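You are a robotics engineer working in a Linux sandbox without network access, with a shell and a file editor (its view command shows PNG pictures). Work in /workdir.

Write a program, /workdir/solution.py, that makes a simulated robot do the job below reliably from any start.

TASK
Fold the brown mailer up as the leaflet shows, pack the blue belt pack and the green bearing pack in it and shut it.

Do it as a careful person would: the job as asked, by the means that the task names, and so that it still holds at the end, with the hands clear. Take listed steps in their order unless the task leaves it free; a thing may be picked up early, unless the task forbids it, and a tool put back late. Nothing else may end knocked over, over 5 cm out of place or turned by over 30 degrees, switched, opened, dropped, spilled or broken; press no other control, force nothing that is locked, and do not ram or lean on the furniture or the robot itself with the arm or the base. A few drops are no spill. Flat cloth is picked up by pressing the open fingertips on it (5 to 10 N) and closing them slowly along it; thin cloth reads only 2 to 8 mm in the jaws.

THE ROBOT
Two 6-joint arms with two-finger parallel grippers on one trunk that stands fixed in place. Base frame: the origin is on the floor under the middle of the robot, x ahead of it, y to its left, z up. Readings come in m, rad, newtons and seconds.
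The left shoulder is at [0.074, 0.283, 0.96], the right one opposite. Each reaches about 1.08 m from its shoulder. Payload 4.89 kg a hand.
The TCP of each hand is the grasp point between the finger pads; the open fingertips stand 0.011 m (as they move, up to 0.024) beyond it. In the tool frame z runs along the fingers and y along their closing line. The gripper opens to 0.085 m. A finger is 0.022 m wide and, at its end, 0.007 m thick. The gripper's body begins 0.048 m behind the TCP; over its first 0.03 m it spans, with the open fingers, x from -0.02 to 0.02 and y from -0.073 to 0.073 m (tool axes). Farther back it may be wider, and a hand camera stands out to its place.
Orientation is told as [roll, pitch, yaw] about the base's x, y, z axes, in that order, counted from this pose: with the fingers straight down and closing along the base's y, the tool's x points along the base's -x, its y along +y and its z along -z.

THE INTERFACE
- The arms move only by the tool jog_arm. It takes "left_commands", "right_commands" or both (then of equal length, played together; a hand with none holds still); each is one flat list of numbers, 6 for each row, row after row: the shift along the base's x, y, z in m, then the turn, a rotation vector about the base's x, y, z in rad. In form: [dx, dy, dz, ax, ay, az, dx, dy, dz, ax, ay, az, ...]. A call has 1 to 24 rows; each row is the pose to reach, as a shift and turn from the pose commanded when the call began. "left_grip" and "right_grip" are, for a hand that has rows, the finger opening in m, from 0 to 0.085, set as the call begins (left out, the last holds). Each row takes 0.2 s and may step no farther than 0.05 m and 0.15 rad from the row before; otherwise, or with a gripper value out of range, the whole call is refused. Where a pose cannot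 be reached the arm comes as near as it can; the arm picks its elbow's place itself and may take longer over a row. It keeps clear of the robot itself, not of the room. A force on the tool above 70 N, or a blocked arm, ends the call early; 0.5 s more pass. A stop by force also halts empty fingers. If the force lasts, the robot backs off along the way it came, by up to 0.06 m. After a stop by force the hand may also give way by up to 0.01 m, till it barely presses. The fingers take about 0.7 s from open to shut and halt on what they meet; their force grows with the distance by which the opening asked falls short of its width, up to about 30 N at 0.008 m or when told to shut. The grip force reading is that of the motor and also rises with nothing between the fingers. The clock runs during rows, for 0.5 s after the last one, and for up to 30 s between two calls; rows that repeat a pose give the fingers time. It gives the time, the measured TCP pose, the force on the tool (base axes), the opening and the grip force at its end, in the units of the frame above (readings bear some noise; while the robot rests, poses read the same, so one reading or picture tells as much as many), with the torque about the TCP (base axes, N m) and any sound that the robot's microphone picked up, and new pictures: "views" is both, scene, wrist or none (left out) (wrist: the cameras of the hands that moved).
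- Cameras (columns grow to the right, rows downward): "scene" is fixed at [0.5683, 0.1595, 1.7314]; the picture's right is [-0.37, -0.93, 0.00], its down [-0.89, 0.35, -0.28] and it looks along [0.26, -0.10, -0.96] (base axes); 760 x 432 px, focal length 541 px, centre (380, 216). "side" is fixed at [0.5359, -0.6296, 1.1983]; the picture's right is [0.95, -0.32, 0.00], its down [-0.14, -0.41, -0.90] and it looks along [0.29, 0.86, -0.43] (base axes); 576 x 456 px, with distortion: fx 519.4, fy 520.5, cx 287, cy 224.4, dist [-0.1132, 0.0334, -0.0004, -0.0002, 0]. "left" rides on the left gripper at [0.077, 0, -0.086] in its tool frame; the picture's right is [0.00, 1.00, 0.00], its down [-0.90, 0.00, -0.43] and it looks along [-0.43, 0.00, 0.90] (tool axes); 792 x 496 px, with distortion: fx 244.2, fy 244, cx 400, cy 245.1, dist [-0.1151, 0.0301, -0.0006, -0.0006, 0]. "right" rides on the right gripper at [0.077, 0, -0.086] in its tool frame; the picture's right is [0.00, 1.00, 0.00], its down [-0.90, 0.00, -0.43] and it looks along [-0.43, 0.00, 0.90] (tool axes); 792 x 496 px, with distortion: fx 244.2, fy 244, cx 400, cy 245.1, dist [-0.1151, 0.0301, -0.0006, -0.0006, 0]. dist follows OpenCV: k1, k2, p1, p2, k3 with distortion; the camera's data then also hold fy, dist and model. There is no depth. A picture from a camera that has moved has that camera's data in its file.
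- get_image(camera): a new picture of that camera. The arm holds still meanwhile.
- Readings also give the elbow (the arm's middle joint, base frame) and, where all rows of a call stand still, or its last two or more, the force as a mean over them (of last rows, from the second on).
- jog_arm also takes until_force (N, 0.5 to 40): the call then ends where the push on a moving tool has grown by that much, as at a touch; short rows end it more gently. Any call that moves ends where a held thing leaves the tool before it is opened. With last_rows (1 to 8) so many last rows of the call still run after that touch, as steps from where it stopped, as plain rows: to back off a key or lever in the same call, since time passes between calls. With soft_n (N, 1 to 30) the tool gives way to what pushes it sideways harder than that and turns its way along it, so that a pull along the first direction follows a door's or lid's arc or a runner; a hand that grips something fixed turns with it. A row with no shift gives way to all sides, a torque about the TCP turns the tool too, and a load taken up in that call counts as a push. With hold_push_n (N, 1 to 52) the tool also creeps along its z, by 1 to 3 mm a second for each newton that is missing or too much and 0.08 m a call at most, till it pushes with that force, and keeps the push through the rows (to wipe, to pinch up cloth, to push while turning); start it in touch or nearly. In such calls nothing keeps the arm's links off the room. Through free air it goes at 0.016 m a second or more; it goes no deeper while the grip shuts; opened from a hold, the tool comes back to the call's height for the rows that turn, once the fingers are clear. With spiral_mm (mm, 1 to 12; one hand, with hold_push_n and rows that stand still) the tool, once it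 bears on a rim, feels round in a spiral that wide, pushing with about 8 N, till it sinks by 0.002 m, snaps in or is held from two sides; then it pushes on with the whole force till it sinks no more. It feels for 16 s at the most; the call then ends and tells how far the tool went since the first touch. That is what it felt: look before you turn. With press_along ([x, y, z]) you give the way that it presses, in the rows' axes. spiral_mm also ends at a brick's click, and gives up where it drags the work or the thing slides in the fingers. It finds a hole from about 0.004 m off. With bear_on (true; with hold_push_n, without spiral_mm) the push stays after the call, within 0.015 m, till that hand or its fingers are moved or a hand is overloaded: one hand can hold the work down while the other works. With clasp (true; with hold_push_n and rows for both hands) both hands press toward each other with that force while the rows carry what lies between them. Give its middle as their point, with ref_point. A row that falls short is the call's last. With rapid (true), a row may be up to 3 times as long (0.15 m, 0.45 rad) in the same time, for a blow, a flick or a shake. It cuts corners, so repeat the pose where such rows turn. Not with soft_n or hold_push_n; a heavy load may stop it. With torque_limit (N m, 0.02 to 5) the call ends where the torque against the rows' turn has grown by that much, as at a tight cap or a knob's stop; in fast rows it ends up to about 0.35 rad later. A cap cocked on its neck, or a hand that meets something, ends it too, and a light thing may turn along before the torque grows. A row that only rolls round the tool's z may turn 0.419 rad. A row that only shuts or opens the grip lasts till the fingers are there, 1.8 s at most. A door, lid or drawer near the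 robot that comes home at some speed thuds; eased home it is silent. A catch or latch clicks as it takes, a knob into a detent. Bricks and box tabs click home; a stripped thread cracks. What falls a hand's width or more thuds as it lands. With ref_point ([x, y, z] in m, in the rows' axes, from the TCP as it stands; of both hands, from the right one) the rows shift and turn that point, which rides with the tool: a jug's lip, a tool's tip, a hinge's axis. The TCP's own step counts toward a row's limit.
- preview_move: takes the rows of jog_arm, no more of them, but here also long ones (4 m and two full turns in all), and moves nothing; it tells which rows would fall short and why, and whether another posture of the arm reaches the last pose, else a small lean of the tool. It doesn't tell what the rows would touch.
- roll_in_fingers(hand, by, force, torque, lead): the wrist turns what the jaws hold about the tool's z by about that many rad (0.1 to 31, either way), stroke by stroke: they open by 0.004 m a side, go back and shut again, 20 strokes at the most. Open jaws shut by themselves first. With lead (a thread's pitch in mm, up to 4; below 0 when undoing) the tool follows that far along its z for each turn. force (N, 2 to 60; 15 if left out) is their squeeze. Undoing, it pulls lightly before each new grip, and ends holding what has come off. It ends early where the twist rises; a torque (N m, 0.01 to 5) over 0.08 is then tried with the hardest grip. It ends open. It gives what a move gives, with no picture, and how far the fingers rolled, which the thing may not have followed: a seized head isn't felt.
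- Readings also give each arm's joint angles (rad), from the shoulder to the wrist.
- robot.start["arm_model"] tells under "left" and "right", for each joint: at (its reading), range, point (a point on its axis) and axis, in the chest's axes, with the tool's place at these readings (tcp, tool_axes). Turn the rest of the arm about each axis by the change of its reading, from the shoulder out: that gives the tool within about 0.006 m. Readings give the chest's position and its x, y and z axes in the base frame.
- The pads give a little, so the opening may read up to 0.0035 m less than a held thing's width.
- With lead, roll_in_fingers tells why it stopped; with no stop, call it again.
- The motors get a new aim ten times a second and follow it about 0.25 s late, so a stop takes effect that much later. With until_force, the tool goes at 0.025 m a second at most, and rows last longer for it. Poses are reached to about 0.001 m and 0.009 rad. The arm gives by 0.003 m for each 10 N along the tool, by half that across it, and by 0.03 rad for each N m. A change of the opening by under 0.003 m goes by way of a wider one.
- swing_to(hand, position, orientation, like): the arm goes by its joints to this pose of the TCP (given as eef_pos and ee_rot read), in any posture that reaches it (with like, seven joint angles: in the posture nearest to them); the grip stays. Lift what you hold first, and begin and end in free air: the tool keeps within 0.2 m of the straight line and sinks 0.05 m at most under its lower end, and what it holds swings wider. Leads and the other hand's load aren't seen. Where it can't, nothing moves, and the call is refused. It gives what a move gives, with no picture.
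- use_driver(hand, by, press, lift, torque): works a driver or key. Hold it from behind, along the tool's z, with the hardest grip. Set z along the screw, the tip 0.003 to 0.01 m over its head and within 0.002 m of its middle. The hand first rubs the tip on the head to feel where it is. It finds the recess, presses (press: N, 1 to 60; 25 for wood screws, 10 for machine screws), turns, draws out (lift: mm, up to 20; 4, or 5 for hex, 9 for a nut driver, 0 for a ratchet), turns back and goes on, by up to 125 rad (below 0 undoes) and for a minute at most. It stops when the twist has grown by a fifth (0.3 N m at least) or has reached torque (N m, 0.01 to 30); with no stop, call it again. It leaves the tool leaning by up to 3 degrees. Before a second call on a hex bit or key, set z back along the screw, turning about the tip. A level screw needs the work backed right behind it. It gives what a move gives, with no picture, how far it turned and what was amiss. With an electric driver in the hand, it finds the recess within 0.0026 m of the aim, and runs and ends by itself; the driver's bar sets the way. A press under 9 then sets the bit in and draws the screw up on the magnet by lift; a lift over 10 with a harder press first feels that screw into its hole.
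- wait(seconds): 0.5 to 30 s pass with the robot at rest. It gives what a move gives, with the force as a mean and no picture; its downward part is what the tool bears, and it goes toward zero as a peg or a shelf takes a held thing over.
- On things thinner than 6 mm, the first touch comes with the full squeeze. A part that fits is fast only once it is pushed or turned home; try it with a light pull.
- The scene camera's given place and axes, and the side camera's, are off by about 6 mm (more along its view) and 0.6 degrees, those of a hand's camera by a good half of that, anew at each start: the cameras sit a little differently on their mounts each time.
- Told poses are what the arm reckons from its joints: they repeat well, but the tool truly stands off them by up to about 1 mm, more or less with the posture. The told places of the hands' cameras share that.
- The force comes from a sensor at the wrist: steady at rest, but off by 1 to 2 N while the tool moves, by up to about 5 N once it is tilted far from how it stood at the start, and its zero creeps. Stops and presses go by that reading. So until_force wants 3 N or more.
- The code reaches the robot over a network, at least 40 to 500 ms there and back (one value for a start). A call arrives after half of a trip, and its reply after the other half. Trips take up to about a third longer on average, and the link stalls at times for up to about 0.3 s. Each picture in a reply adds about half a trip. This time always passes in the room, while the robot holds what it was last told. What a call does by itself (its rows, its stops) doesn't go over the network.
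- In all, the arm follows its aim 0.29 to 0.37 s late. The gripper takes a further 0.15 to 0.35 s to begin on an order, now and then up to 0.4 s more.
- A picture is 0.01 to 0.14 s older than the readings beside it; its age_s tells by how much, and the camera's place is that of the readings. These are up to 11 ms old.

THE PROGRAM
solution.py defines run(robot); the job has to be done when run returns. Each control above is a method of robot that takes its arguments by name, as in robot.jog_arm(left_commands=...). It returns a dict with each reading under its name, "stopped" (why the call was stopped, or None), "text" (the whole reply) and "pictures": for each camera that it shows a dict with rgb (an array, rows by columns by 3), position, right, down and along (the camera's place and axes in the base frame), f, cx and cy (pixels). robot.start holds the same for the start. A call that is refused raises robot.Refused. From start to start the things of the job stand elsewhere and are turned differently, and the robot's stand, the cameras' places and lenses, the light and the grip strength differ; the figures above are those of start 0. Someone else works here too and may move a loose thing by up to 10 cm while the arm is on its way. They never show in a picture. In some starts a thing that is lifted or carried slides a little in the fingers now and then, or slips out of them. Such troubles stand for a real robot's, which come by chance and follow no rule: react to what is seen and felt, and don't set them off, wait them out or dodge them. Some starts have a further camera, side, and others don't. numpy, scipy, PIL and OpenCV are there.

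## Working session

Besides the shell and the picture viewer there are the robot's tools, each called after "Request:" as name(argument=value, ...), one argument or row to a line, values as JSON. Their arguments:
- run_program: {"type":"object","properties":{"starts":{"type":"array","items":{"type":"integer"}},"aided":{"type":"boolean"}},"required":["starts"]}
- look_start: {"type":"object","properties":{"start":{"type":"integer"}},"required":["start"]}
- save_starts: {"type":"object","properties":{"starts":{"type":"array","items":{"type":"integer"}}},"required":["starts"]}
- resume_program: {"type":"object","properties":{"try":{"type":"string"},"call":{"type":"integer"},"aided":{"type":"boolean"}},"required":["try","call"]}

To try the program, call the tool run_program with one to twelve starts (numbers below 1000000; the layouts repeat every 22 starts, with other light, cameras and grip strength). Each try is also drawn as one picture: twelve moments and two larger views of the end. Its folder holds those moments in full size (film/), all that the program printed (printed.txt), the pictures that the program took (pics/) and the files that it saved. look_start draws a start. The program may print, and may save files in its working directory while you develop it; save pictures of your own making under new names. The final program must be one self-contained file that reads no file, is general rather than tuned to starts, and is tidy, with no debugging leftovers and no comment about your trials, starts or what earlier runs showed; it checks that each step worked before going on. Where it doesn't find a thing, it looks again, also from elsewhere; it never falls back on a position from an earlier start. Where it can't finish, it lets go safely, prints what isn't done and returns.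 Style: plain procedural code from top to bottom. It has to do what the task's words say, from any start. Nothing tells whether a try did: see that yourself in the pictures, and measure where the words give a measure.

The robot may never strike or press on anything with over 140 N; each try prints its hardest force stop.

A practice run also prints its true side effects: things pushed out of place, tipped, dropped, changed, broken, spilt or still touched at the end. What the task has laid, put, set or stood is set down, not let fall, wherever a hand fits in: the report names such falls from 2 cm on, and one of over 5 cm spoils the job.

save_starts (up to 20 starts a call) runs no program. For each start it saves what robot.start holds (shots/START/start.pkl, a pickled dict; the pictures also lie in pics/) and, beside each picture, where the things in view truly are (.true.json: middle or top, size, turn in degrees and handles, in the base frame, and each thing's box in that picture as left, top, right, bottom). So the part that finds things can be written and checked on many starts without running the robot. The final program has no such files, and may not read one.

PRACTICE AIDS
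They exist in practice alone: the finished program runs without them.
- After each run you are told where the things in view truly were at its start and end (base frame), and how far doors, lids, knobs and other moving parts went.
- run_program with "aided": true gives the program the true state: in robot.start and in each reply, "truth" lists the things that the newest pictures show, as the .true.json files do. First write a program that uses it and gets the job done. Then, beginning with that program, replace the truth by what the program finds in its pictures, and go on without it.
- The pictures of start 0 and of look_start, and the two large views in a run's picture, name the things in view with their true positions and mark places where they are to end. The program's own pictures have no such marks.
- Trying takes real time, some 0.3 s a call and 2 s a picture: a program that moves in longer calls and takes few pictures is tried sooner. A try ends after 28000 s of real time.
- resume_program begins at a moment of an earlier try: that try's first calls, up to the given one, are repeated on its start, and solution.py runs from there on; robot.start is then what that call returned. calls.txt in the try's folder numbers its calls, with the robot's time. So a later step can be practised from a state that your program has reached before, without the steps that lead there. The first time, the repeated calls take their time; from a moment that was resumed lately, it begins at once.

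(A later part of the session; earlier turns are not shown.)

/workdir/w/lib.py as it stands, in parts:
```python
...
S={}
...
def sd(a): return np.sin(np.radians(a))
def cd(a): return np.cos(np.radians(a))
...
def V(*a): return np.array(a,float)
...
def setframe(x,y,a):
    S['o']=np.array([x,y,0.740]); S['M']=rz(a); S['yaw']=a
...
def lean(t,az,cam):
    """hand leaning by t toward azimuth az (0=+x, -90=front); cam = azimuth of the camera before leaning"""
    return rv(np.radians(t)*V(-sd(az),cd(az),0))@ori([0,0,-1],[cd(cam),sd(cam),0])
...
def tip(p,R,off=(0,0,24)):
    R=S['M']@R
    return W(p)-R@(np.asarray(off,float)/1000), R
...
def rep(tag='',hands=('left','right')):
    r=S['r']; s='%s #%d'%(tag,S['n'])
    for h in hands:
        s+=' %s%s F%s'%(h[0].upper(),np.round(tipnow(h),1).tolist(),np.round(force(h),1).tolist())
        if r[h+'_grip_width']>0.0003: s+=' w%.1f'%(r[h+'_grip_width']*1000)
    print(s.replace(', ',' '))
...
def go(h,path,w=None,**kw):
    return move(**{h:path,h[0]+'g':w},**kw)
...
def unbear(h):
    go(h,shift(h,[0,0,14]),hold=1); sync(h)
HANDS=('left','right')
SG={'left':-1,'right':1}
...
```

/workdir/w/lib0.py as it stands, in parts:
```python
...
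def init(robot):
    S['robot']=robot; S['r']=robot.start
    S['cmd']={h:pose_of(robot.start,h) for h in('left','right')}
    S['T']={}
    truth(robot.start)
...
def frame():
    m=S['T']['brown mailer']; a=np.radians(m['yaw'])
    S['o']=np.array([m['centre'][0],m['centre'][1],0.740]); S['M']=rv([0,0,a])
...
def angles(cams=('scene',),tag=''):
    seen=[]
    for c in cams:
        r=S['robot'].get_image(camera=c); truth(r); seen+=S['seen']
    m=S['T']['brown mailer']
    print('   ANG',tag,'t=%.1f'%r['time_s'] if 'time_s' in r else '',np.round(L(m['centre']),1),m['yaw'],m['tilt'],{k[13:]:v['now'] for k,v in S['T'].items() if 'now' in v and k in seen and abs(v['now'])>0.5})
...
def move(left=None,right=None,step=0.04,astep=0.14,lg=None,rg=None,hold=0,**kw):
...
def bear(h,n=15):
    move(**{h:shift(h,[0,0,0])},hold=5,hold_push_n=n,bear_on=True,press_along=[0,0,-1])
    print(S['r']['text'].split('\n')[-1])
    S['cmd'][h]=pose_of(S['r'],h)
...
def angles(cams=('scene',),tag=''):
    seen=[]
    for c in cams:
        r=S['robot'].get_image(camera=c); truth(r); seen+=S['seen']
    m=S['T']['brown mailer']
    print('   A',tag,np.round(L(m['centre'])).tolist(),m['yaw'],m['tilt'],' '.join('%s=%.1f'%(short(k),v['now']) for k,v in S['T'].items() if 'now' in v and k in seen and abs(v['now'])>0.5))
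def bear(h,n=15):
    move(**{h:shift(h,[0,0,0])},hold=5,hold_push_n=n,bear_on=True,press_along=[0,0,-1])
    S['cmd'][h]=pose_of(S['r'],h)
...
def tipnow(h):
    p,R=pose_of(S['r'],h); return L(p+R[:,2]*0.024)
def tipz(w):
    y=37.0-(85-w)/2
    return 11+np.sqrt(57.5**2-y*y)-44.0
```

Request:
run_program(
  starts=[7],
  aided=true,
)

```text
start 7: the program ran to its end; ended at 52 s after 41 calls; force stops 0; side effects: mailer is still touched; picture: runs/009_start7/film.png
truly, at the start (base frame, m): brown mailer middle [0.751, 0.106, 0.741], turned -95.0 degrees; blue belt pack middle [0.933, 0.372, 0.748], turned -41.0 degrees; brown mailer inside top [0.755, 0.106, 0.743], turned -95.0 degrees; green bearing pack middle [0.914, -0.151, 0.748], turned 3.0 degrees; brown mailer right inner wall middle [0.735, -0.08, 0.741], turned to 0.0 degrees (shut 90.0, open 0.0); brown mailer left front ear middle [0.677, 0.228, 0.741], turned to -0.0 degrees (shut 90.0, open 0.0); green cloth middle [0.738, -0.399, 0.755], its own corners [[0.784, -0.355, 0.741], [0.672, -0.386, 0.741], [0.655, -0.457, 0.741], [0.863, -0.426, 0.741]], 30% lying open; brown mailer right front ear middle [0.657, -0.001, 0.741], turned to -0.0 degrees (shut 90.0, open 0.0); brown mailer right wall top middle [0.738, -0.048, 0.741], turned to 0.0 degrees (shut 90.0, open 0.0); brown mailer left inner wall middle [0.767, 0.292, 0.741], turned to 0.0 degrees (shut 90.0, open 0.0); brown mailer left wall top middle [0.764, 0.261, 0.741], turned to 0.0 degrees (shut 90.0, open 0.0); brown mailer left outer wall middle [0.761, 0.228, 0.741], turned to -0.0 degrees (shut 90.0, open 0.0); brown mailer right outer wall middle [0.74, -0.016, 0.741], turned to -0.0 degrees (shut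 90.0, open 0.0); purple dusting nozzle middle [0.902, -0.305, 0.779], turned -90.0 degrees; brown mailer front wall middle [0.666, 0.114, 0.741], turned to 0.0 degrees (shut 90.0, open 0.0); brown mailer right back ear middle [0.825, -0.015, 0.741], turned to 0.0 degrees (shut 90.0, open 0.0)
truly, at the end (base frame, m): brown mailer middle [0.629, 0.102, 0.741], turned -81.0 degrees; blue belt pack middle [0.933, 0.372, 0.748], turned -41.0 degrees; brown mailer inside top [0.633, 0.103, 0.743], turned -81.0 degrees; green bearing pack middle [0.914, -0.151, 0.748], turned 3.0 degrees; brown mailer right outer wall middle [0.648, -0.019, 0.742], turned to 0.5 degrees (shut 90.0, open 0.0); brown mailer right front ear middle [0.563, -0.024, 0.741], turned to 0.1 degrees (shut 90.0, open 0.0); brown mailer left lid wing middle [0.736, 0.222, 0.833], turned to 15.9 degrees (shut 90.0, open 0.0); brown mailer right wall top middle [0.653, -0.051, 0.742], turned to 0.0 degrees (shut 90.0, open 0.0); brown mailer front wall middle [0.544, 0.089, 0.741], turned to -1.0 degrees (shut 90.0, open 0.0); brown mailer right back ear middle [0.72, 0.0, 0.763], turned to 1.0 degrees (shut 90.0, open 0.0); brown mailer right inner wall middle [0.657, -0.082, 0.742], turned to -0.0 degrees (shut 90.0, open 0.0); brown mailer back wall middle [0.703, 0.114, 0.764], turned to 49.6 degrees (shut 90.0, open 0.0); brown mailer left back ear middle [0.684, 0.227, 0.763], turned to 1.0 degrees (shut 90.0, open 0.0); brown mailer right lid wing middle [0.773, 0.02, 0.829], turned to 0.1 degrees (shut 90.0, open 0.0); brown mailer lid middle [0.756, 0.122, 0.828], turned to 0.9 degrees (shut 90.0, open 0.0); brown mailer tuck flap middle [0.806, 0.13, 0.89], turned to -0.0 degrees (shut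 90.0, open 0.0)
truly, parts that move: brown mailer right inner wall turns from 90 (shut) to 0 (open) degrees: 0 at the start, 0 to 0 on the way, -0 at the end; brown mailer left front ear turns from 90 (shut) to 0 (open) degrees: -0 at the start, -0 to -0 on the way, 0 at the end; brown mailer right front ear turns from 90 (shut) to 0 (open) degrees: -0 at the start, -0 to 0.1 on the way, 0.1 at the end; brown mailer right wall top turns from 90 (shut) to 0 (open) degrees: 0 at the start, 0 to 0 on the way, 0 at the end; brown mailer left inner wall turns from 90 (shut) to 0 (open) degrees: 0 at the start, 0 to 0 on the way, -0 at the end; brown mailer left wall top turns from 90 (shut) to 0 (open) degrees: 0 at the start, 0 to 0 on the way, 0 at the end; brown mailer left outer wall turns from 90 (shut) to 0 (open) degrees: -0 at the start, -0 to -0 on the way, -0 at the end; brown mailer right outer wall turns from 90 (shut) to 0 (open) degrees: -0 at the start, -0 to 0.5 on the way, 0.5 at the end
```

```bash
/workdir/lg
```

```text
/workdir/runs/009_start7
table #3 L[-152.3 70.9 -0.9] F[-0.3 0.1 0.9]
table #4 R[151.9 71.8 -1.2] F[-0.2 -0.5 0.4]
pulled #5 L[-148.6 65.5 -0.8] F[-3.1 0.1 -0.1] R[147.5 66.2 -1.5] F[3.2 -0.0 -0.2]
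   A  #8 [0, -2, 2] -90.0 0 
   A seesaw #12 [0, -1, 9] -90.0 13 
under #13 L[-112.1 174.4 11.8] F[-1.6 -0.7 -2.2] R[44.5 -99.5 -11.5] F[-1.0 -1.4 2.1]
   !!#16 right hand out of reach, approached as far as the arm can: row 3 (row 3: joint 6 at its end (1 is at the shoulder); short by 0.002 m and 0.07 rad)
   off right 30
   A propped #18 [0, -1, 6] -90.0 9 
   off right 31
   off right 31
   off right 19
hold #21 L[-111.9 174.4 11.9] F[-1.2 -1.4 -3.3] R[63.6 -9.7 10.2] F[-0.2 0.2 18.9]
   A held #23 [1, -1, 2] -90.0 0 bw=9 LW=11 l=4
arc30 #24 L[-112.3 162.7 50.4] F[-1.7 0.2 -3.0] R[63.3 -10.1 11.8] F[0.4 -2.5 22.8]
   A  #25 [1, -2, 5] -90.0 7 bw=13 LW=18 l=7
arc60 #26 L[-112.5 122.1 98.8] F[-2.8 1.7 -3.2] R[63.1 -12.3 15.1] F[0.3 -7.2 22.5]
   A  #27 [0, -5, 11] -89.0 21 bw=18 LW=26 l=8
arc90 #28 L[-113.0 64.8 118.8] F[-2.5 1.9 -2.6] R[62.5 -13.8 15.4] F[-0.1 -9.0 22.0]
   A  #29 [-1, -9, 11] -87.0 24 bw=43 LW=34 l=8
arc110 #30 L[-112.4 24.4 116.1] F[-2.6 1.9 -2.5] R[62.4 -13.6 14.8] F[-0.7 -8.9 20.9]
   A  #31 [-1, -10, 10] -86.0 21 bw=69 LW=34 l=7
arc125 #32 L[-112.9 -4.3 105.8] F[-3.7 0.5 -2.7] R[62.1 -12.0 10.2] F[-1.8 -8.3 20.5]
   A  #33 [-2, -15, 1] -81.0 0 bw=97 LW=33
arc140 #34 L[-112.5 -28.0 89.2] F[-1.3 0.2 -0.7] R[62.2 -11.9 10.1] F[-1.7 -7.5 21.9]
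   A  #35 [-2, -15, 1] -81.0 0 bw=112 LW=30
   A top #37 [-2, -15, 1] -81.0 0 bw=112 LW=30
   A rest #41 [-2, -14, 1] -81.0 0 bw=50 LW=16
```

```bash
cd /workdir && cat w/lib.py && cat w/steps.py && cat w/r.py && cat mk lg && ls runs
```

```text
import numpy as np, cv2, builtins
from scipy.spatial.transform import Rotation as Rot
np.set_printoptions(precision=4, suppress=True, linewidth=200)
R0=np.diag([-1.,1.,-1.])
S={}
LOG=open('log.txt','w')
def print(*a):
    builtins.print(*a,file=LOG); LOG.flush()
def sd(a): return np.sin(np.radians(a))
def cd(a): return np.cos(np.radians(a))
def rv(v): return Rot.from_rotvec(v).as_matrix()
def rx(a): return rv([np.radians(a),0,0])
def ry(a): return rv([0,np.radians(a),0])
def rz(a): return rv([0,0,np.radians(a)])
def unit(v):
    v=np.asarray(v,float); return v/np.linalg.norm(v)
def V(*a): return np.array(a,float)
def pose_of(r,h):
    return np.array(r[h+'_eef_pos'],float), Rot.from_euler('xyz',r[h+'_ee_rot']).as_matrix()@R0
def init(robot):
    S['robot']=robot; S['r']=robot.start; S['n']=0
    if 'left_eef_pos' not in robot.start: S['r']=robot.wait(seconds=0.5); S['n']+=1
    S['cmd']={h:pose_of(S['r'],h) for h in('left','right')}
    S['w']={h:S['r'][h+'_grip_width']*1000 for h in('left','right')}
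    S['T']={}; S['seen']=[]
    truth(robot.start)
def truth(r):
    t=r.get('truth')
    if t is None: return
    S['seen']=[x['name'] for x in t]
    for x in t: S['T'][x['name']]=x
def setframe(x,y,a):
    S['o']=np.array([x,y,0.740]); S['M']=rz(a); S['yaw']=a
def frame():
    m=S['T']['brown mailer']; c=V(*m['centre'][:2]); a=m['yaw']
    ref={'left outer wall':(-93.3,0),'right outer wall':(93.3,0),'front wall':(0,-56.5),'back wall':(0,56.5)}
    A=[(0,0)];B=[c]
    for k,p in ref.items():
        if 'brown mailer '+k in S['seen']: A.append(p); B.append(V(*S['T']['brown mailer '+k]['pivot'][:2]))
    A=V(*A)/1000;B=V(*B)
    if len(A)>2:
        a0=A-A.mean(0);b0=B-B.mean(0)
        a2=np.degrees(np.arctan2((a0[:,0]*b0[:,1]-a0[:,1]*b0[:,0]).sum(),(a0*b0).sum())); a=float(np.clip(a2,a-.5,a+.5))
    c=(B-A@rz(a)[:2,:2].T).mean(0)
    setframe(c[0],c[1],a)
def W(p): return S['o']+S['M']@(np.asarray(p,float)/1000)
def L(p): return S['M'].T@(np.asarray(p,float)-S['o'])*1000
def ori(z,x):
    z=unit(z); x=np.asarray(x,float); x=unit(x-z*(x@z))
    return np.stack([x,np.cross(z,x),z],1)
def lean(t,az,cam):
    """hand leaning by t toward azimuth az (0=+x, -90=front); cam = azimuth of the camera before leaning"""
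    return rv(np.radians(t)*V(-sd(az),cd(az),0))@ori([0,0,-1],[cd(cam),sd(cam),0])
def tipz(w):
    y=37.0-(85-w)/2
    return 11+np.sqrt(57.5**2-y*y)-44.0
def tip(p,R,off=(0,0,24)):
    R=S['M']@R
    return W(p)-R@(np.asarray(off,float)/1000), R
def tipnow(h,off=None):
    p,R=pose_of(S['r'],h)
    if off is None: off=(0,0,tipz(min(85,S['r'][h+'_grip_width']*1000)))
    return L(p+R@V(*off)/1000)
def force(h): return S['M'].T@np.array(S['r'][h+'_force'])
def rep(tag='',hands=('left','right')):
    r=S['r']; s='%s #%d'%(tag,S['n'])
    for h in hands:
        s+=' %s%s F%s'%(h[0].upper(),np.round(tipnow(h),1).tolist(),np.round(force(h),1).tolist())
        if r[h+'_grip_width']>0.0003: s+=' w%.1f'%(r[h+'_grip_width']*1000)
    print(s.replace(', ',' '))
def short(k): return ''.join(w[0] for w in k[13:].split()).replace('llw','LW').replace('rlw','RW')
def image(c,name=None):
    r=S['robot'].get_image(camera=c); truth(r); S['n']+=1
    if name: cv2.imwrite(name+'.png',r['pictures'][c]['rgb'][...,::-1])
    return r['pictures'][c]
def angles(cams=('scene',),tag='',name=None):
    seen=[]
    for c in cams:
        image(c,name and name+'_'+c); seen+=S['seen']
    S['seen']=seen
    m=S['T']['brown mailer']
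    if 'o' not in S: frame()
    print('   A',tag,'#%d'%S['n'],np.round(L(m['centre'])).astype(int).tolist() if 'brown mailer' in seen else '?',m['yaw'],m['tilt'],' '.join('%s=%.0f'%(short(k),v['now']) for k,v in sorted(S['T'].items()) if 'now' in v and k in seen and abs(v['now'])>1.5))
def sync(h): S['cmd'][h]=pose_of(S['r'],h)
def note(r):
    t=[l for l in r['text'].split('\n') if not l.startswith(('left_','right_','time_s','chest','left joints','right joints'))]
    t=[l for l in t if 'changed by as much as was asked' not in l]
    if t: print('   !!#%d'%S['n'],' | '.join(t)[:230])
def move(left=None,right=None,step=0.04,astep=0.14,lg=None,rg=None,hold=0,**kw):
    paths={h:(p if isinstance(p,list) else [p]) for h,p in(('left',left),('right',right)) if p is not None}
    n=max(len(p) for p in paths.values())
    rows={h:[] for h in paths}; cur={h:S['cmd'][h] for h in paths}
    for i in range(n):
        tg={h:paths[h][min(i,len(paths[h])-1)] for h in paths}
        dr={h:Rot.from_matrix(tg[h][1]@cur[h][1].T).as_rotvec() for h in paths}
        k=max(1,max(int(np.ceil(max(np.linalg.norm(tg[h][0]-cur[h][0])/step,np.linalg.norm(dr[h])/astep)-1e-6)) for h in paths))
        for h in paths:
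            for j in range(1,k+1):
                rows[h].append((cur[h][0]+(tg[h][0]-cur[h][0])*j/k, rv(dr[h]*j/k)@cur[h][1]))
        cur=tg
    for h in paths: rows[h]+=[rows[h][-1]]*hold
    N=len(next(iter(rows.values())))
    for i in range(0,N,24):
        a=dict(kw)
        for h in paths:
            p0,Q=S['cmd'][h]
            a[h+'_commands']=[float(v) for p,R in rows[h][i:i+24] for v in np.r_[p-p0,Rot.from_matrix(R@Q.T).as_rotvec()]]
        if lg is not None and i==0: a['left_grip']=lg/1000
        if rg is not None and i==0: a['right_grip']=rg/1000
        r=S['robot'].jog_arm(**a); S['r']=r; truth(r); S['n']+=1; note(r)
        if r['stopped']:
            for h in paths:
                pts=[S['cmd'][h]]+rows[h][i:i+24]; m=pose_of(r,h)[0]; best=None
                for (p,P),(q,Q) in zip(pts,pts[1:]):
                    t=np.clip((m-p)@(q-p)/max((q-p)@(q-p),1e-12),0,1); x=p+t*(q-p); e=np.linalg.norm(x-m)
                    if best is None or e<best[0]: best=(e,(x,rv(t*Rot.from_matrix(Q@P.T).as_rotvec())@P))
                S['cmd'][h]=best[1] if best[0]<0.003 else pose_of(r,h)
            break
        for h in paths:
            S['cmd'][h]=rows[h][min(i+23,N-1)]
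            e=np.linalg.norm(S['cmd'][h][0]-pose_of(r,h)[0])
            if e>0.012: print('   off',h,round(e*1000))
    return r
def go(h,path,w=None,**kw):
    return move(**{h:path,h[0]+'g':w},**kw)
def shift(h,d):
    p,R=S['cmd'][h]; return p+S['M']@(np.asarray(d,float)/1000),R
def back(h,d):
    p,R=S['cmd'][h]; return p-R[:,2]*d/1000,R
def bear(h,n=22):
    go(h,shift(h,[0,0,-25]),until_force=4)
    go(h,shift(h,[0,0,0]),hold=5,hold_push_n=n,bear_on=True,press_along=[0,0,-1]); sync(h)
def unbear(h):
    go(h,shift(h,[0,0,14]),hold=1); sync(h)
HANDS=('left','right')
SG={'left':-1,'right':1}
OTHER={'left':'right','right':'left'}
def pull(goal):
    R=lean(0,0,-90)
    P=lambda h,dx,z: tip([SG[h]*(147+dx),67+dx,z],R)
    move(left=P('left',5,120),right=P('right',5,120),lg=0,rg=0)
    move(left=P('left',5,10),right=P('right',5,10))
    z={}
    for h in HANDS:
        go(h,P(h,5,-5),until_force=3); z[h]=tipnow(h)[2]; rep('table',(h,))
    a=V(S['o'][0],S['o'][1],S['yaw']); path={h:[] for h in HANDS}
    for t in np.linspace(0,1,8):
        setframe(*(a+(V(*goal)-a)*t))
        for h in HANDS: path[h].append(P(h,0,z[h]+0.3))
    move(**path,step=0.012,hold=1); rep('pulled')
    move(**{h:[P(h,3,2),P(h,3,100)] for h in HANDS})
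    angles(('left','right')); frame()
def back_wall():
    RL=lean(65,180,0)
    RP=lean(30,-60,-90)
    move(left=tip([-170,175,60],RL),right=tip([45,-100,20],RP))
    go('right',tip([45,-100,-10],RP),step=0.005,hold=1); angles(('left','right'),'seesaw','ss')
    go('left',[tip([-160,175,13],RL),tip([-112,175,13],RL)],step=0.02); rep('under')
    RH=lean(55,-45,135)
    go('right',[tip([45,-100,30],RP)],step=0.01)
    go('right',[tip([60,-50,90],lean(30,-45,20)),tip([65,-5,60],RH),tip([65,-5,35],RH)]); angles(('left','right'),'propped')
    go('right',tip([65,-5,18],RH),step=0.005); bear('right'); rep('hold'); angles(('left','right'),'held')
    at=lambda a: tip([-112,56.5+118*cd(a)+9*sd(a),1.5+118*sd(a)-np.interp(a,[10,90,140],[12,0,-12])],RL)
    cur=10
    for top in (30,60,90,110,125,140):
        go('left',[at(a) for a in range(cur+5,top+1,5)],hold=1); cur=top; rep('arc%d'%top); angles(('left',))
    angles(('scene','side'),'top','top')
    go('left',[at(a) for a in range(cur-10,55,-10)]); go('left',shift('left',[-60,0,0])); angles(('left','right'),'rest')
def run(robot):
    init(robot); frame()
    pull((0.645,0.10,-90)); back_wall()
#!/bin/bash
cd /workdir; cat w/lib.py w/steps.py w/r.py > solution.py; python3 -m py_compile solution.py
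#!/bin/bash
d=$(ls -d /workdir/runs/* | tail -1); echo $d; cut -c1-240 $d/log.txt; cut -c1-300 $d/printed.txt | tail -12
003_start3
004_start3
005_start3
006_start3
007_start3
008_start13
009_start7
```

View /workdir/start0/pics/000_scene.png

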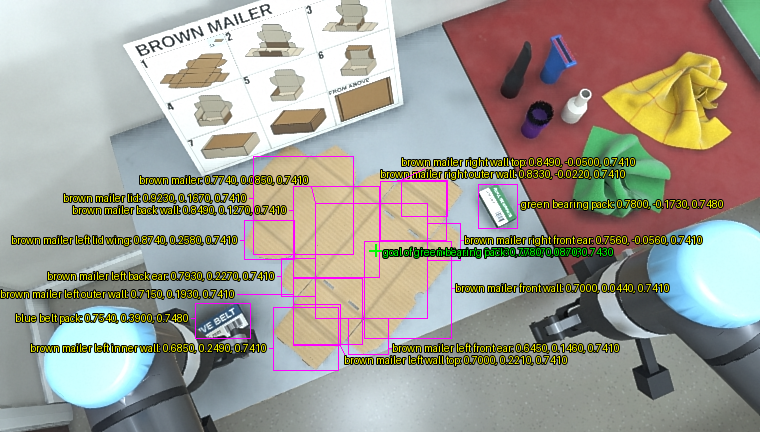

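```bash
cd /workdir && ./lg && ls runs/009_start7 runs/009_start7/film && cat runs/009_start7/calls.txt | cut -c1-150
```

```text
/workdir/runs/009_start7
table #3 L[-152.3 70.9 -0.9] F[-0.3 0.1 0.9]
table #4 R[151.9 71.8 -1.2] F[-0.2 -0.5 0.4]
pulled #5 L[-148.6 65.5 -0.8] F[-3.1 0.1 -0.1] R[147.5 66.2 -1.5] F[3.2 -0.0 -0.2]
   A  #8 [0, -2, 2] -90.0 0 
   A seesaw #12 [0, -1, 9] -90.0 13 
under #13 L[-112.1 174.4 11.8] F[-1.6 -0.7 -2.2] R[44.5 -99.5 -11.5] F[-1.0 -1.4 2.1]
   !!#16 right hand out of reach, approached as far as the arm can: row 3 (row 3: joint 6 at its end (1 is at the shoulder); short by 0.002 m and 0.07 rad)
   off right 30
   A propped #18 [0, -1, 6] -90.0 9 
   off right 31
   off right 31
   off right 19
hold #21 L[-111.9 174.4 11.9] F[-1.2 -1.4 -3.3] R[63.6 -9.7 10.2] F[-0.2 0.2 18.9]
   A held #23 [1, -1, 2] -90.0 0 bw=9 LW=11 l=4
arc30 #24 L[-112.3 162.7 50.4] F[-1.7 0.2 -3.0] R[63.3 -10.1 11.8] F[0.4 -2.5 22.8]
   A  #25 [1, -2, 5] -90.0 7 bw=13 LW=18 l=7
arc60 #26 L[-112.5 122.1 98.8] F[-2.8 1.7 -3.2] R[63.1 -12.3 15.1] F[0.3 -7.2 22.5]
   A  #27 [0, -5, 11] -89.0 21 bw=18 LW=26 l=8
arc90 #28 L[-113.0 64.8 118.8] F[-2.5 1.9 -2.6] R[62.5 -13.8 15.4] F[-0.1 -9.0 22.0]
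   A  #29 [-1, -9, 11] -87.0 24 bw=43 LW=34 l=8
arc110 #30 L[-112.4 24.4 116.1] F[-2.6 1.9 -2.5] R[62.4 -13.6 14.8] F[-0.7 -8.9 20.9]
   A  #31 [-1, -10, 10] -86.0 21 bw=69 LW=34 l=7
arc125 #32 L[-112.9 -4.3 105.8] F[-3.7 0.5 -2.7] R[62.1 -12.0 10.2] F[-1.8 -8.3 20.5]
   A  #33 [-2, -15, 1] -81.0 0 bw=97 LW=33
arc140 #34 L[-112.5 -28.0 89.2] F[-1.3 0.2 -0.7] R[62.2 -11.9 10.1] F[-1.7 -7.5 21.9]
   A  #35 [-2, -15, 1] -81.0 0 bw=112 LW=30
   A top #37 [-2, -15, 1] -81.0 0 bw=112 LW=30
   A rest #41 [-2, -14, 1] -81.0 0 bw=50 LW=16
runs/009_start7:
calls.txt
film
film.png
log.txt
pics
printed.txt
solution.py
ss_left.png
ss_right.png
top_scene.png
top_side.png

runs/009_start7/film:
00_0s.png
01_6s.png
02_11s.png
03_18s.png
04_23s.png
05_29s.png
06_29s.png
07_35s.png
08_42s.png
09_47s.png
10_47s.png
11_52s.png
1 3.2 s jog_arm
2 4.6 s jog_arm
3 6.0 s jog_arm
4 7.6 s jog_arm
5 11.4 s jog_arm
6 13.8 s jog_arm
7 13.9 s get_image
8 14.0 s get_image
9 17.5 s jog_arm
10 19.6 s jog_arm
11 19.8 s get_image
12 20.0 s get_image
13 21.9 s jog_arm
14 23.4 s jog_arm
15 28.9 s jog_arm
16 30.2 s jog_arm
17 30.3 s get_image
18 30.4 s get_image
19 31.9 s jog_arm
20 33.6 s jog_arm
21 35.5 s jog_arm
22 35.7 s get_image
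23 35.8 s get_image
24 37.5 s jog_arm
25 37.6 s get_image
26 39.7 s jog_arm
27 39.8 s get_image
28 42.0 s jog_arm
29 42.0 s get_image
30 43.8 s jog_arm
31 43.8 s get_image
32 45.6 s jog_arm
33 45.7 s get_image
34 47.2 s jog_arm
35 47.2 s get_image
36 47.4 s get_image
37 47.5 s get_image
38 49.9 s jog_arm
39 51.8 s jog_arm
40 51.9 s get_image
41 52.0 s get_image
```

View /workdir/runs/009_start7/film.png

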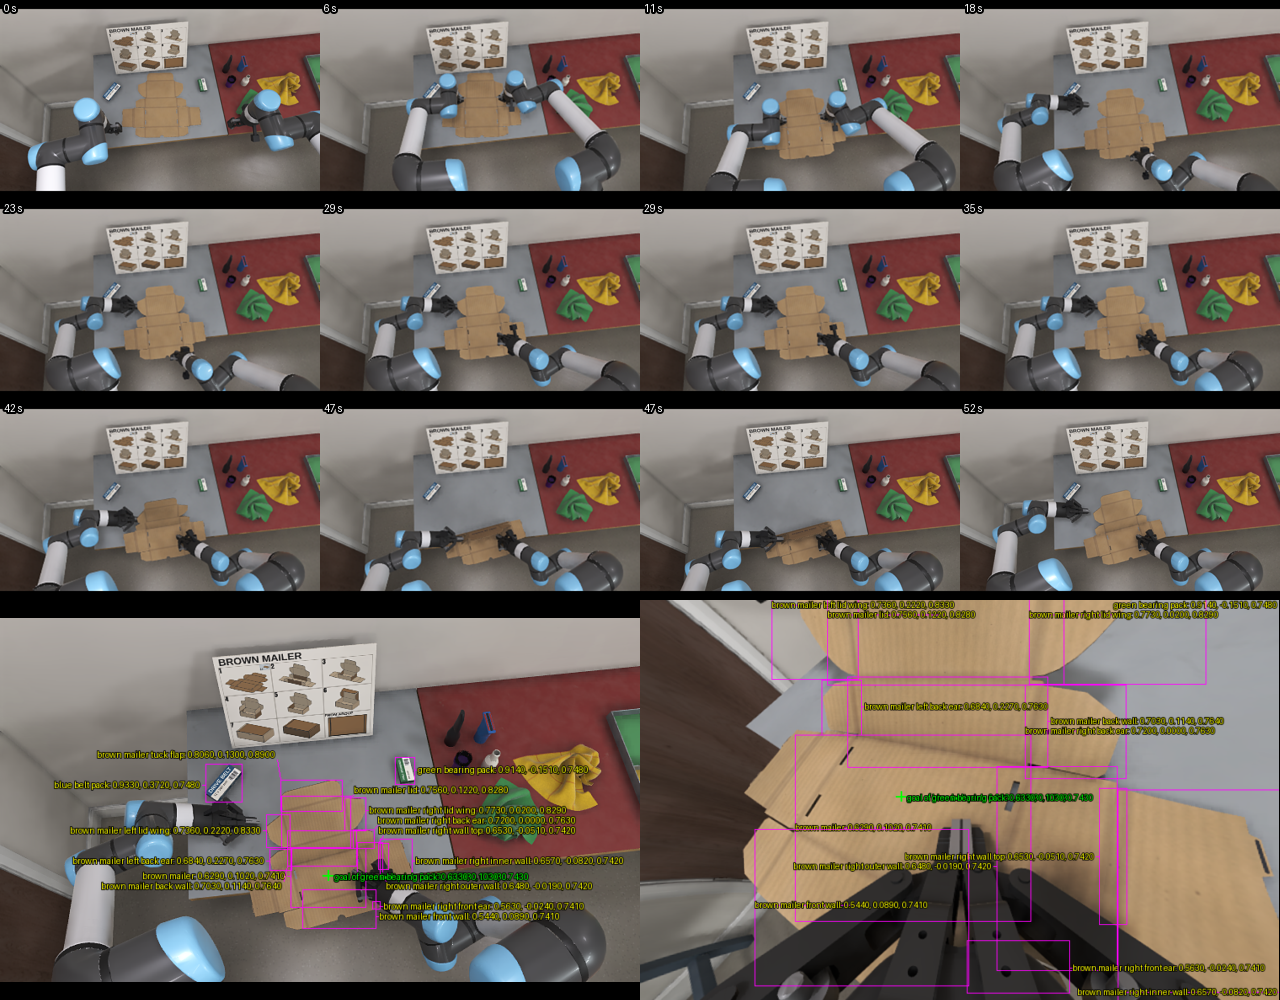

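```bash
cd /workdir && cat > w/steps.py <<'EOF'
def hinge(k): return S['T']['brown mailer '+k]['now']
def pull(goal):
    R=lean(0,0,-90)
    P=lambda h,dx,z: tip([SG[h]*(148+dx),67+dx,z],R)
    move(left=P('left',5,120),right=P('right',5,120),lg=0,rg=0)
    move(left=P('left',5,10),right=P('right',5,10))
    z={}
    for h in HANDS:
        go(h,P(h,5,-5),until_force=3); z[h]=tipnow(h)[2]; rep('table',(h,))
    a=V(S['o'][0],S['o'][1],S['yaw']); path={h:[] for h in HANDS}
    for t in np.linspace(0,1,8):
        setframe(*(a+(V(*goal)-a)*t))
        for h in HANDS: path[h].append(P(h,0,z[h]+0.3))
    move(**path,step=0.012,hold=1); rep('pulled')
    move(**{h:[P(h,3,2),P(h,3,100)] for h in HANDS})
    angles(('left','right')); frame()
def back_wall():
    RL=lean(65,180,0); RM=lean(55,150,-30)
    RH=lean(52,-90,-90); off=(11,0,tipz(60))
    H=lambda x,y,z: tip([x,y,z],RH,off)
    move(left=tip([-170,175,60],RL),right=H(0,-100,25),rg=60)
    go('right',H(0,-100,-11),step=0.008,hold=1)
    go('left',[tip([-160,175,13],RL),tip([-112,175,13],RL)],step=0.02); rep('under')
    go('right',[H(0,-100,10)],step=0.008)
    go('right',[H(0,-100,50),H(-10,-3,50),H(-10,-3,16)]); bear('right',28); rep('hold'); angles(('left',),'held')
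    def at(a):
        t=np.clip((a-45)/30,0,1)
        r=118-18*t; d=np.interp(a,[10,60,140],[12,9,10])
        return tip([-112+62*t,56.5+r*cd(a)+d*sd(a),1.5+r*sd(a)-d*cd(a)],lean(65-10*t,180-30*t,-30*t))
    cur=10
    for top in (45,90,120,140):
        go('left',[at(a) for a in range(cur+5,top+1,5)],hold=1); cur=top; rep('arc%d'%top); angles(('left',))
    angles(('scene',),'top','top')
    go('left',[at(a) for a in (130,120,110,100,90,80,75)]+[tip([-60,120,90],RM),tip([-190,130,110],RM)])
    unbear('right'); go('right',[H(-10,-3,50),H(0,-130,80)]); angles(('right',),'rest'); frame()
def hold_base(h):
    s=SG[h]; R=lean(35,90-90*s,90+90*s)
    go(h,[tip([s*120,0,150],R),tip([s*45,5,70],R),tip([s*45,5,14],R)],0); bear(h,25); rep('hold')
def free_base(h):
    s=SG[h]; R=lean(35,90-90*s,90+90*s)
    unbear(h); go(h,[tip([s*45,5,70],R),tip([s*130,0,150],R)])
def front_wall():
    R=lean(45,-90,-90)
    def at(a):
        r=np.interp(a,[0,90,140],[50,42,42]); d=np.interp(a,[0,45,90,140],[15,13,10,4])
        return tip([25,-56.5-r*cd(a)-d*sd(a),1.5+r*sd(a)-d*cd(a)],R)
    go('right',[tip([25,-150,40],R),tip([25,-150,-22],R),tip([25,-112,-22],R)],0)
    cur=0
    for top in (60,100,120,140):
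        go('right',[at(a) for a in range(cur+10,top+1,10)],hold=1); cur=top; rep('arc%d'%top); angles(('right',))
    go('right',[at(a) for a in range(130,59,-10)]+[tip([25,-120,60],R),tip([25,-120,110],R)]); angles(('right',),'rest')
def ear_point(s,e,b,f,h=24,r=36,t=10):
    u=V(0,e*cd(b),sd(b)); m=V(0,-e*sd(b),cd(b)); x=V(s,0,0)
    return V(s*90,e*56.5,1.5)+h*u+r*(cd(f)*x+sd(f)*m)+t*(sd(f)*x-cd(f)*m)
def ears(h,top=150):
    s=SG[h]; az=90-90*s
    for e,k in ((-1,'front wall'),(1,'back wall')):
        b=hinge(k)
        at=lambda f: tip(ear_point(s,e,b,f),lean(np.interp(f,[30,110],[45,25]),az,-90))
        p=ear_point(s,e,b,-15); R=lean(45,az,-90)
        go(h,[tip([s*175,p[1],110],R),tip([s*175,p[1],40],R),tip(p,R)],0)
        go(h,[at(f) for f in range(0,91,15)],hold=1); rep('ear90',(h,)); angles((h,))
        go(h,[at(f) for f in range(105,top+1,15)],hold=1); rep('ear',(h,)); angles((h,),'','ear_%s%d'%(h,e))
        go(h,[at(f) for f in range(top-15,59,-15)]+[tip([s*150,e*45,45],R),tip([s*175,e*45,110],R)]); angles((h,),'rest')
EOF
cat > w/r.py <<'EOF'
def run(robot):
    init(robot); frame()
    pull((0.642,0.10,-90)); back_wall()
    hold_base('left'); front_wall(); ears('right')
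    free_base('left'); angles(('left','right')); frame(); hold_base('right'); ears('left')
EOF
./mk
```

```text
(no output)
```

Request:
run_program(
  starts=[7],
  aided=true,
)

```text
start 7: the program ran to its end; ended at 114 s after 78 calls; force stops 2, the hardest at 70 N; side effects: mailer is still touched; picture: runs/010_start7/film.png
truly, at the start (base frame, m): brown mailer middle [0.751, 0.106, 0.741], turned -95.0 degrees; blue belt pack middle [0.933, 0.372, 0.748], turned -41.0 degrees; brown mailer inside top [0.755, 0.106, 0.743], turned -95.0 degrees; green bearing pack middle [0.914, -0.151, 0.748], turned 3.0 degrees; brown mailer right inner wall middle [0.735, -0.08, 0.741], turned to 0.0 degrees (shut 90.0, open 0.0); brown mailer left front ear middle [0.677, 0.228, 0.741], turned to -0.0 degrees (shut 90.0, open 0.0); green cloth middle [0.738, -0.399, 0.755], its own corners [[0.784, -0.355, 0.741], [0.672, -0.386, 0.741], [0.655, -0.457, 0.741], [0.863, -0.426, 0.741]], 30% lying open; brown mailer right front ear middle [0.657, -0.001, 0.741], turned to -0.0 degrees (shut 90.0, open 0.0); brown mailer right wall top middle [0.738, -0.048, 0.741], turned to 0.0 degrees (shut 90.0, open 0.0); brown mailer left inner wall middle [0.767, 0.292, 0.741], turned to 0.0 degrees (shut 90.0, open 0.0); brown mailer left wall top middle [0.764, 0.261, 0.741], turned to 0.0 degrees (shut 90.0, open 0.0); brown mailer left outer wall middle [0.761, 0.228, 0.741], turned to -0.0 degrees (shut 90.0, open 0.0); brown mailer right outer wall middle [0.74, -0.016, 0.741], turned to -0.0 degrees (shut 90.0, open 0.0); purple dusting nozzle middle [0.902, -0.305, 0.779], turned -90.0 degrees; brown mailer front wall middle [0.666, 0.114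, 0.741], turned to 0.0 degrees (shut 90.0, open 0.0); brown mailer right back ear middle [0.825, -0.015, 0.741], turned to 0.0 degrees (shut 90.0, open 0.0)
truly, at the end (base frame, m): brown mailer middle [0.644, 0.089, 0.741], turned -84.0 degrees; blue belt pack middle [0.933, 0.372, 0.748], turned -41.0 degrees; brown mailer inside top [0.648, 0.089, 0.743], turned -84.0 degrees; green bearing pack middle [0.914, -0.151, 0.748], turned 3.0 degrees; brown mailer right front ear middle [0.599, -0.013, 0.778], turned to 75.1 degrees (shut 90.0, open 0.0); brown mailer right outer wall middle [0.658, -0.033, 0.741], turned to 0.0 degrees (shut 90.0, open 0.0); brown mailer back wall middle [0.729, 0.098, 0.747], turned to 11.3 degrees (shut 90.0, open 0.0); brown mailer front wall middle [0.569, 0.081, 0.763], turned to 48.8 degrees (shut 90.0, open 0.0); brown mailer right back ear middle [0.74, -0.016, 0.747], turned to -0.3 degrees (shut 90.0, open 0.0); brown mailer right wall top middle [0.661, -0.065, 0.741], turned to 0.0 degrees (shut 90.0, open 0.0); brown mailer left inner wall middle [0.624, 0.274, 0.742], turned to -0.0 degrees (shut 90.0, open 0.0); brown mailer left wall top middle [0.627, 0.243, 0.742], turned to -0.0 degrees (shut 90.0, open 0.0); brown mailer right inner wall middle [0.665, -0.097, 0.742], turned to -0.0 degrees (shut 90.0, open 0.0); brown mailer left front ear middle [0.575, 0.183, 0.777], turned to 62.2 degrees (shut 90.0, open 0.0); brown mailer left back ear middle [0.715, 0.212, 0.747], turned to -0.9 degrees (shut 90.0, open 0.0); brown mailer left outer wall middle [0.631, 0.211, 0.742], turned to 0.1 degrees (shut 90.0, open 0.0)
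truly, parts that move: brown mailer right inner wall turns from 90 (shut) to 0 (open) degrees: 0 at the start, 0 to 0 on the way, -0 at the end; brown mailer left front ear turns from 90 (shut) to 0 (open) degrees: -0 at the start, -4.8 to 123.3 on the way, 62.2 at the end; brown mailer right front ear turns from 90 (shut) to 0 (open) degrees: -0 at the start, -0 to 153.9 on the way, 75.1 at the end; brown mailer right wall top turns from 90 (shut) to 0 (open) degrees: 0 at the start, 0 to 0 on the way, 0 at the end; brown mailer left inner wall turns from 90 (shut) to 0 (open) degrees: 0 at the start, 0 to 0 on the way, -0 at the end; brown mailer left wall top turns from 90 (shut) to 0 (open) degrees: 0 at the start, 0 to 0 on the way, -0 at the end; brown mailer left outer wall turns from 90 (shut) to 0 (open) degrees: -0 at the start, -0 to 0.3 on the way, 0.1 at the end; brown mailer right outer wall turns from 90 (shut) to 0 (open) degrees: -0 at the start, -0 to 0.4 on the way, 0 at the end
```

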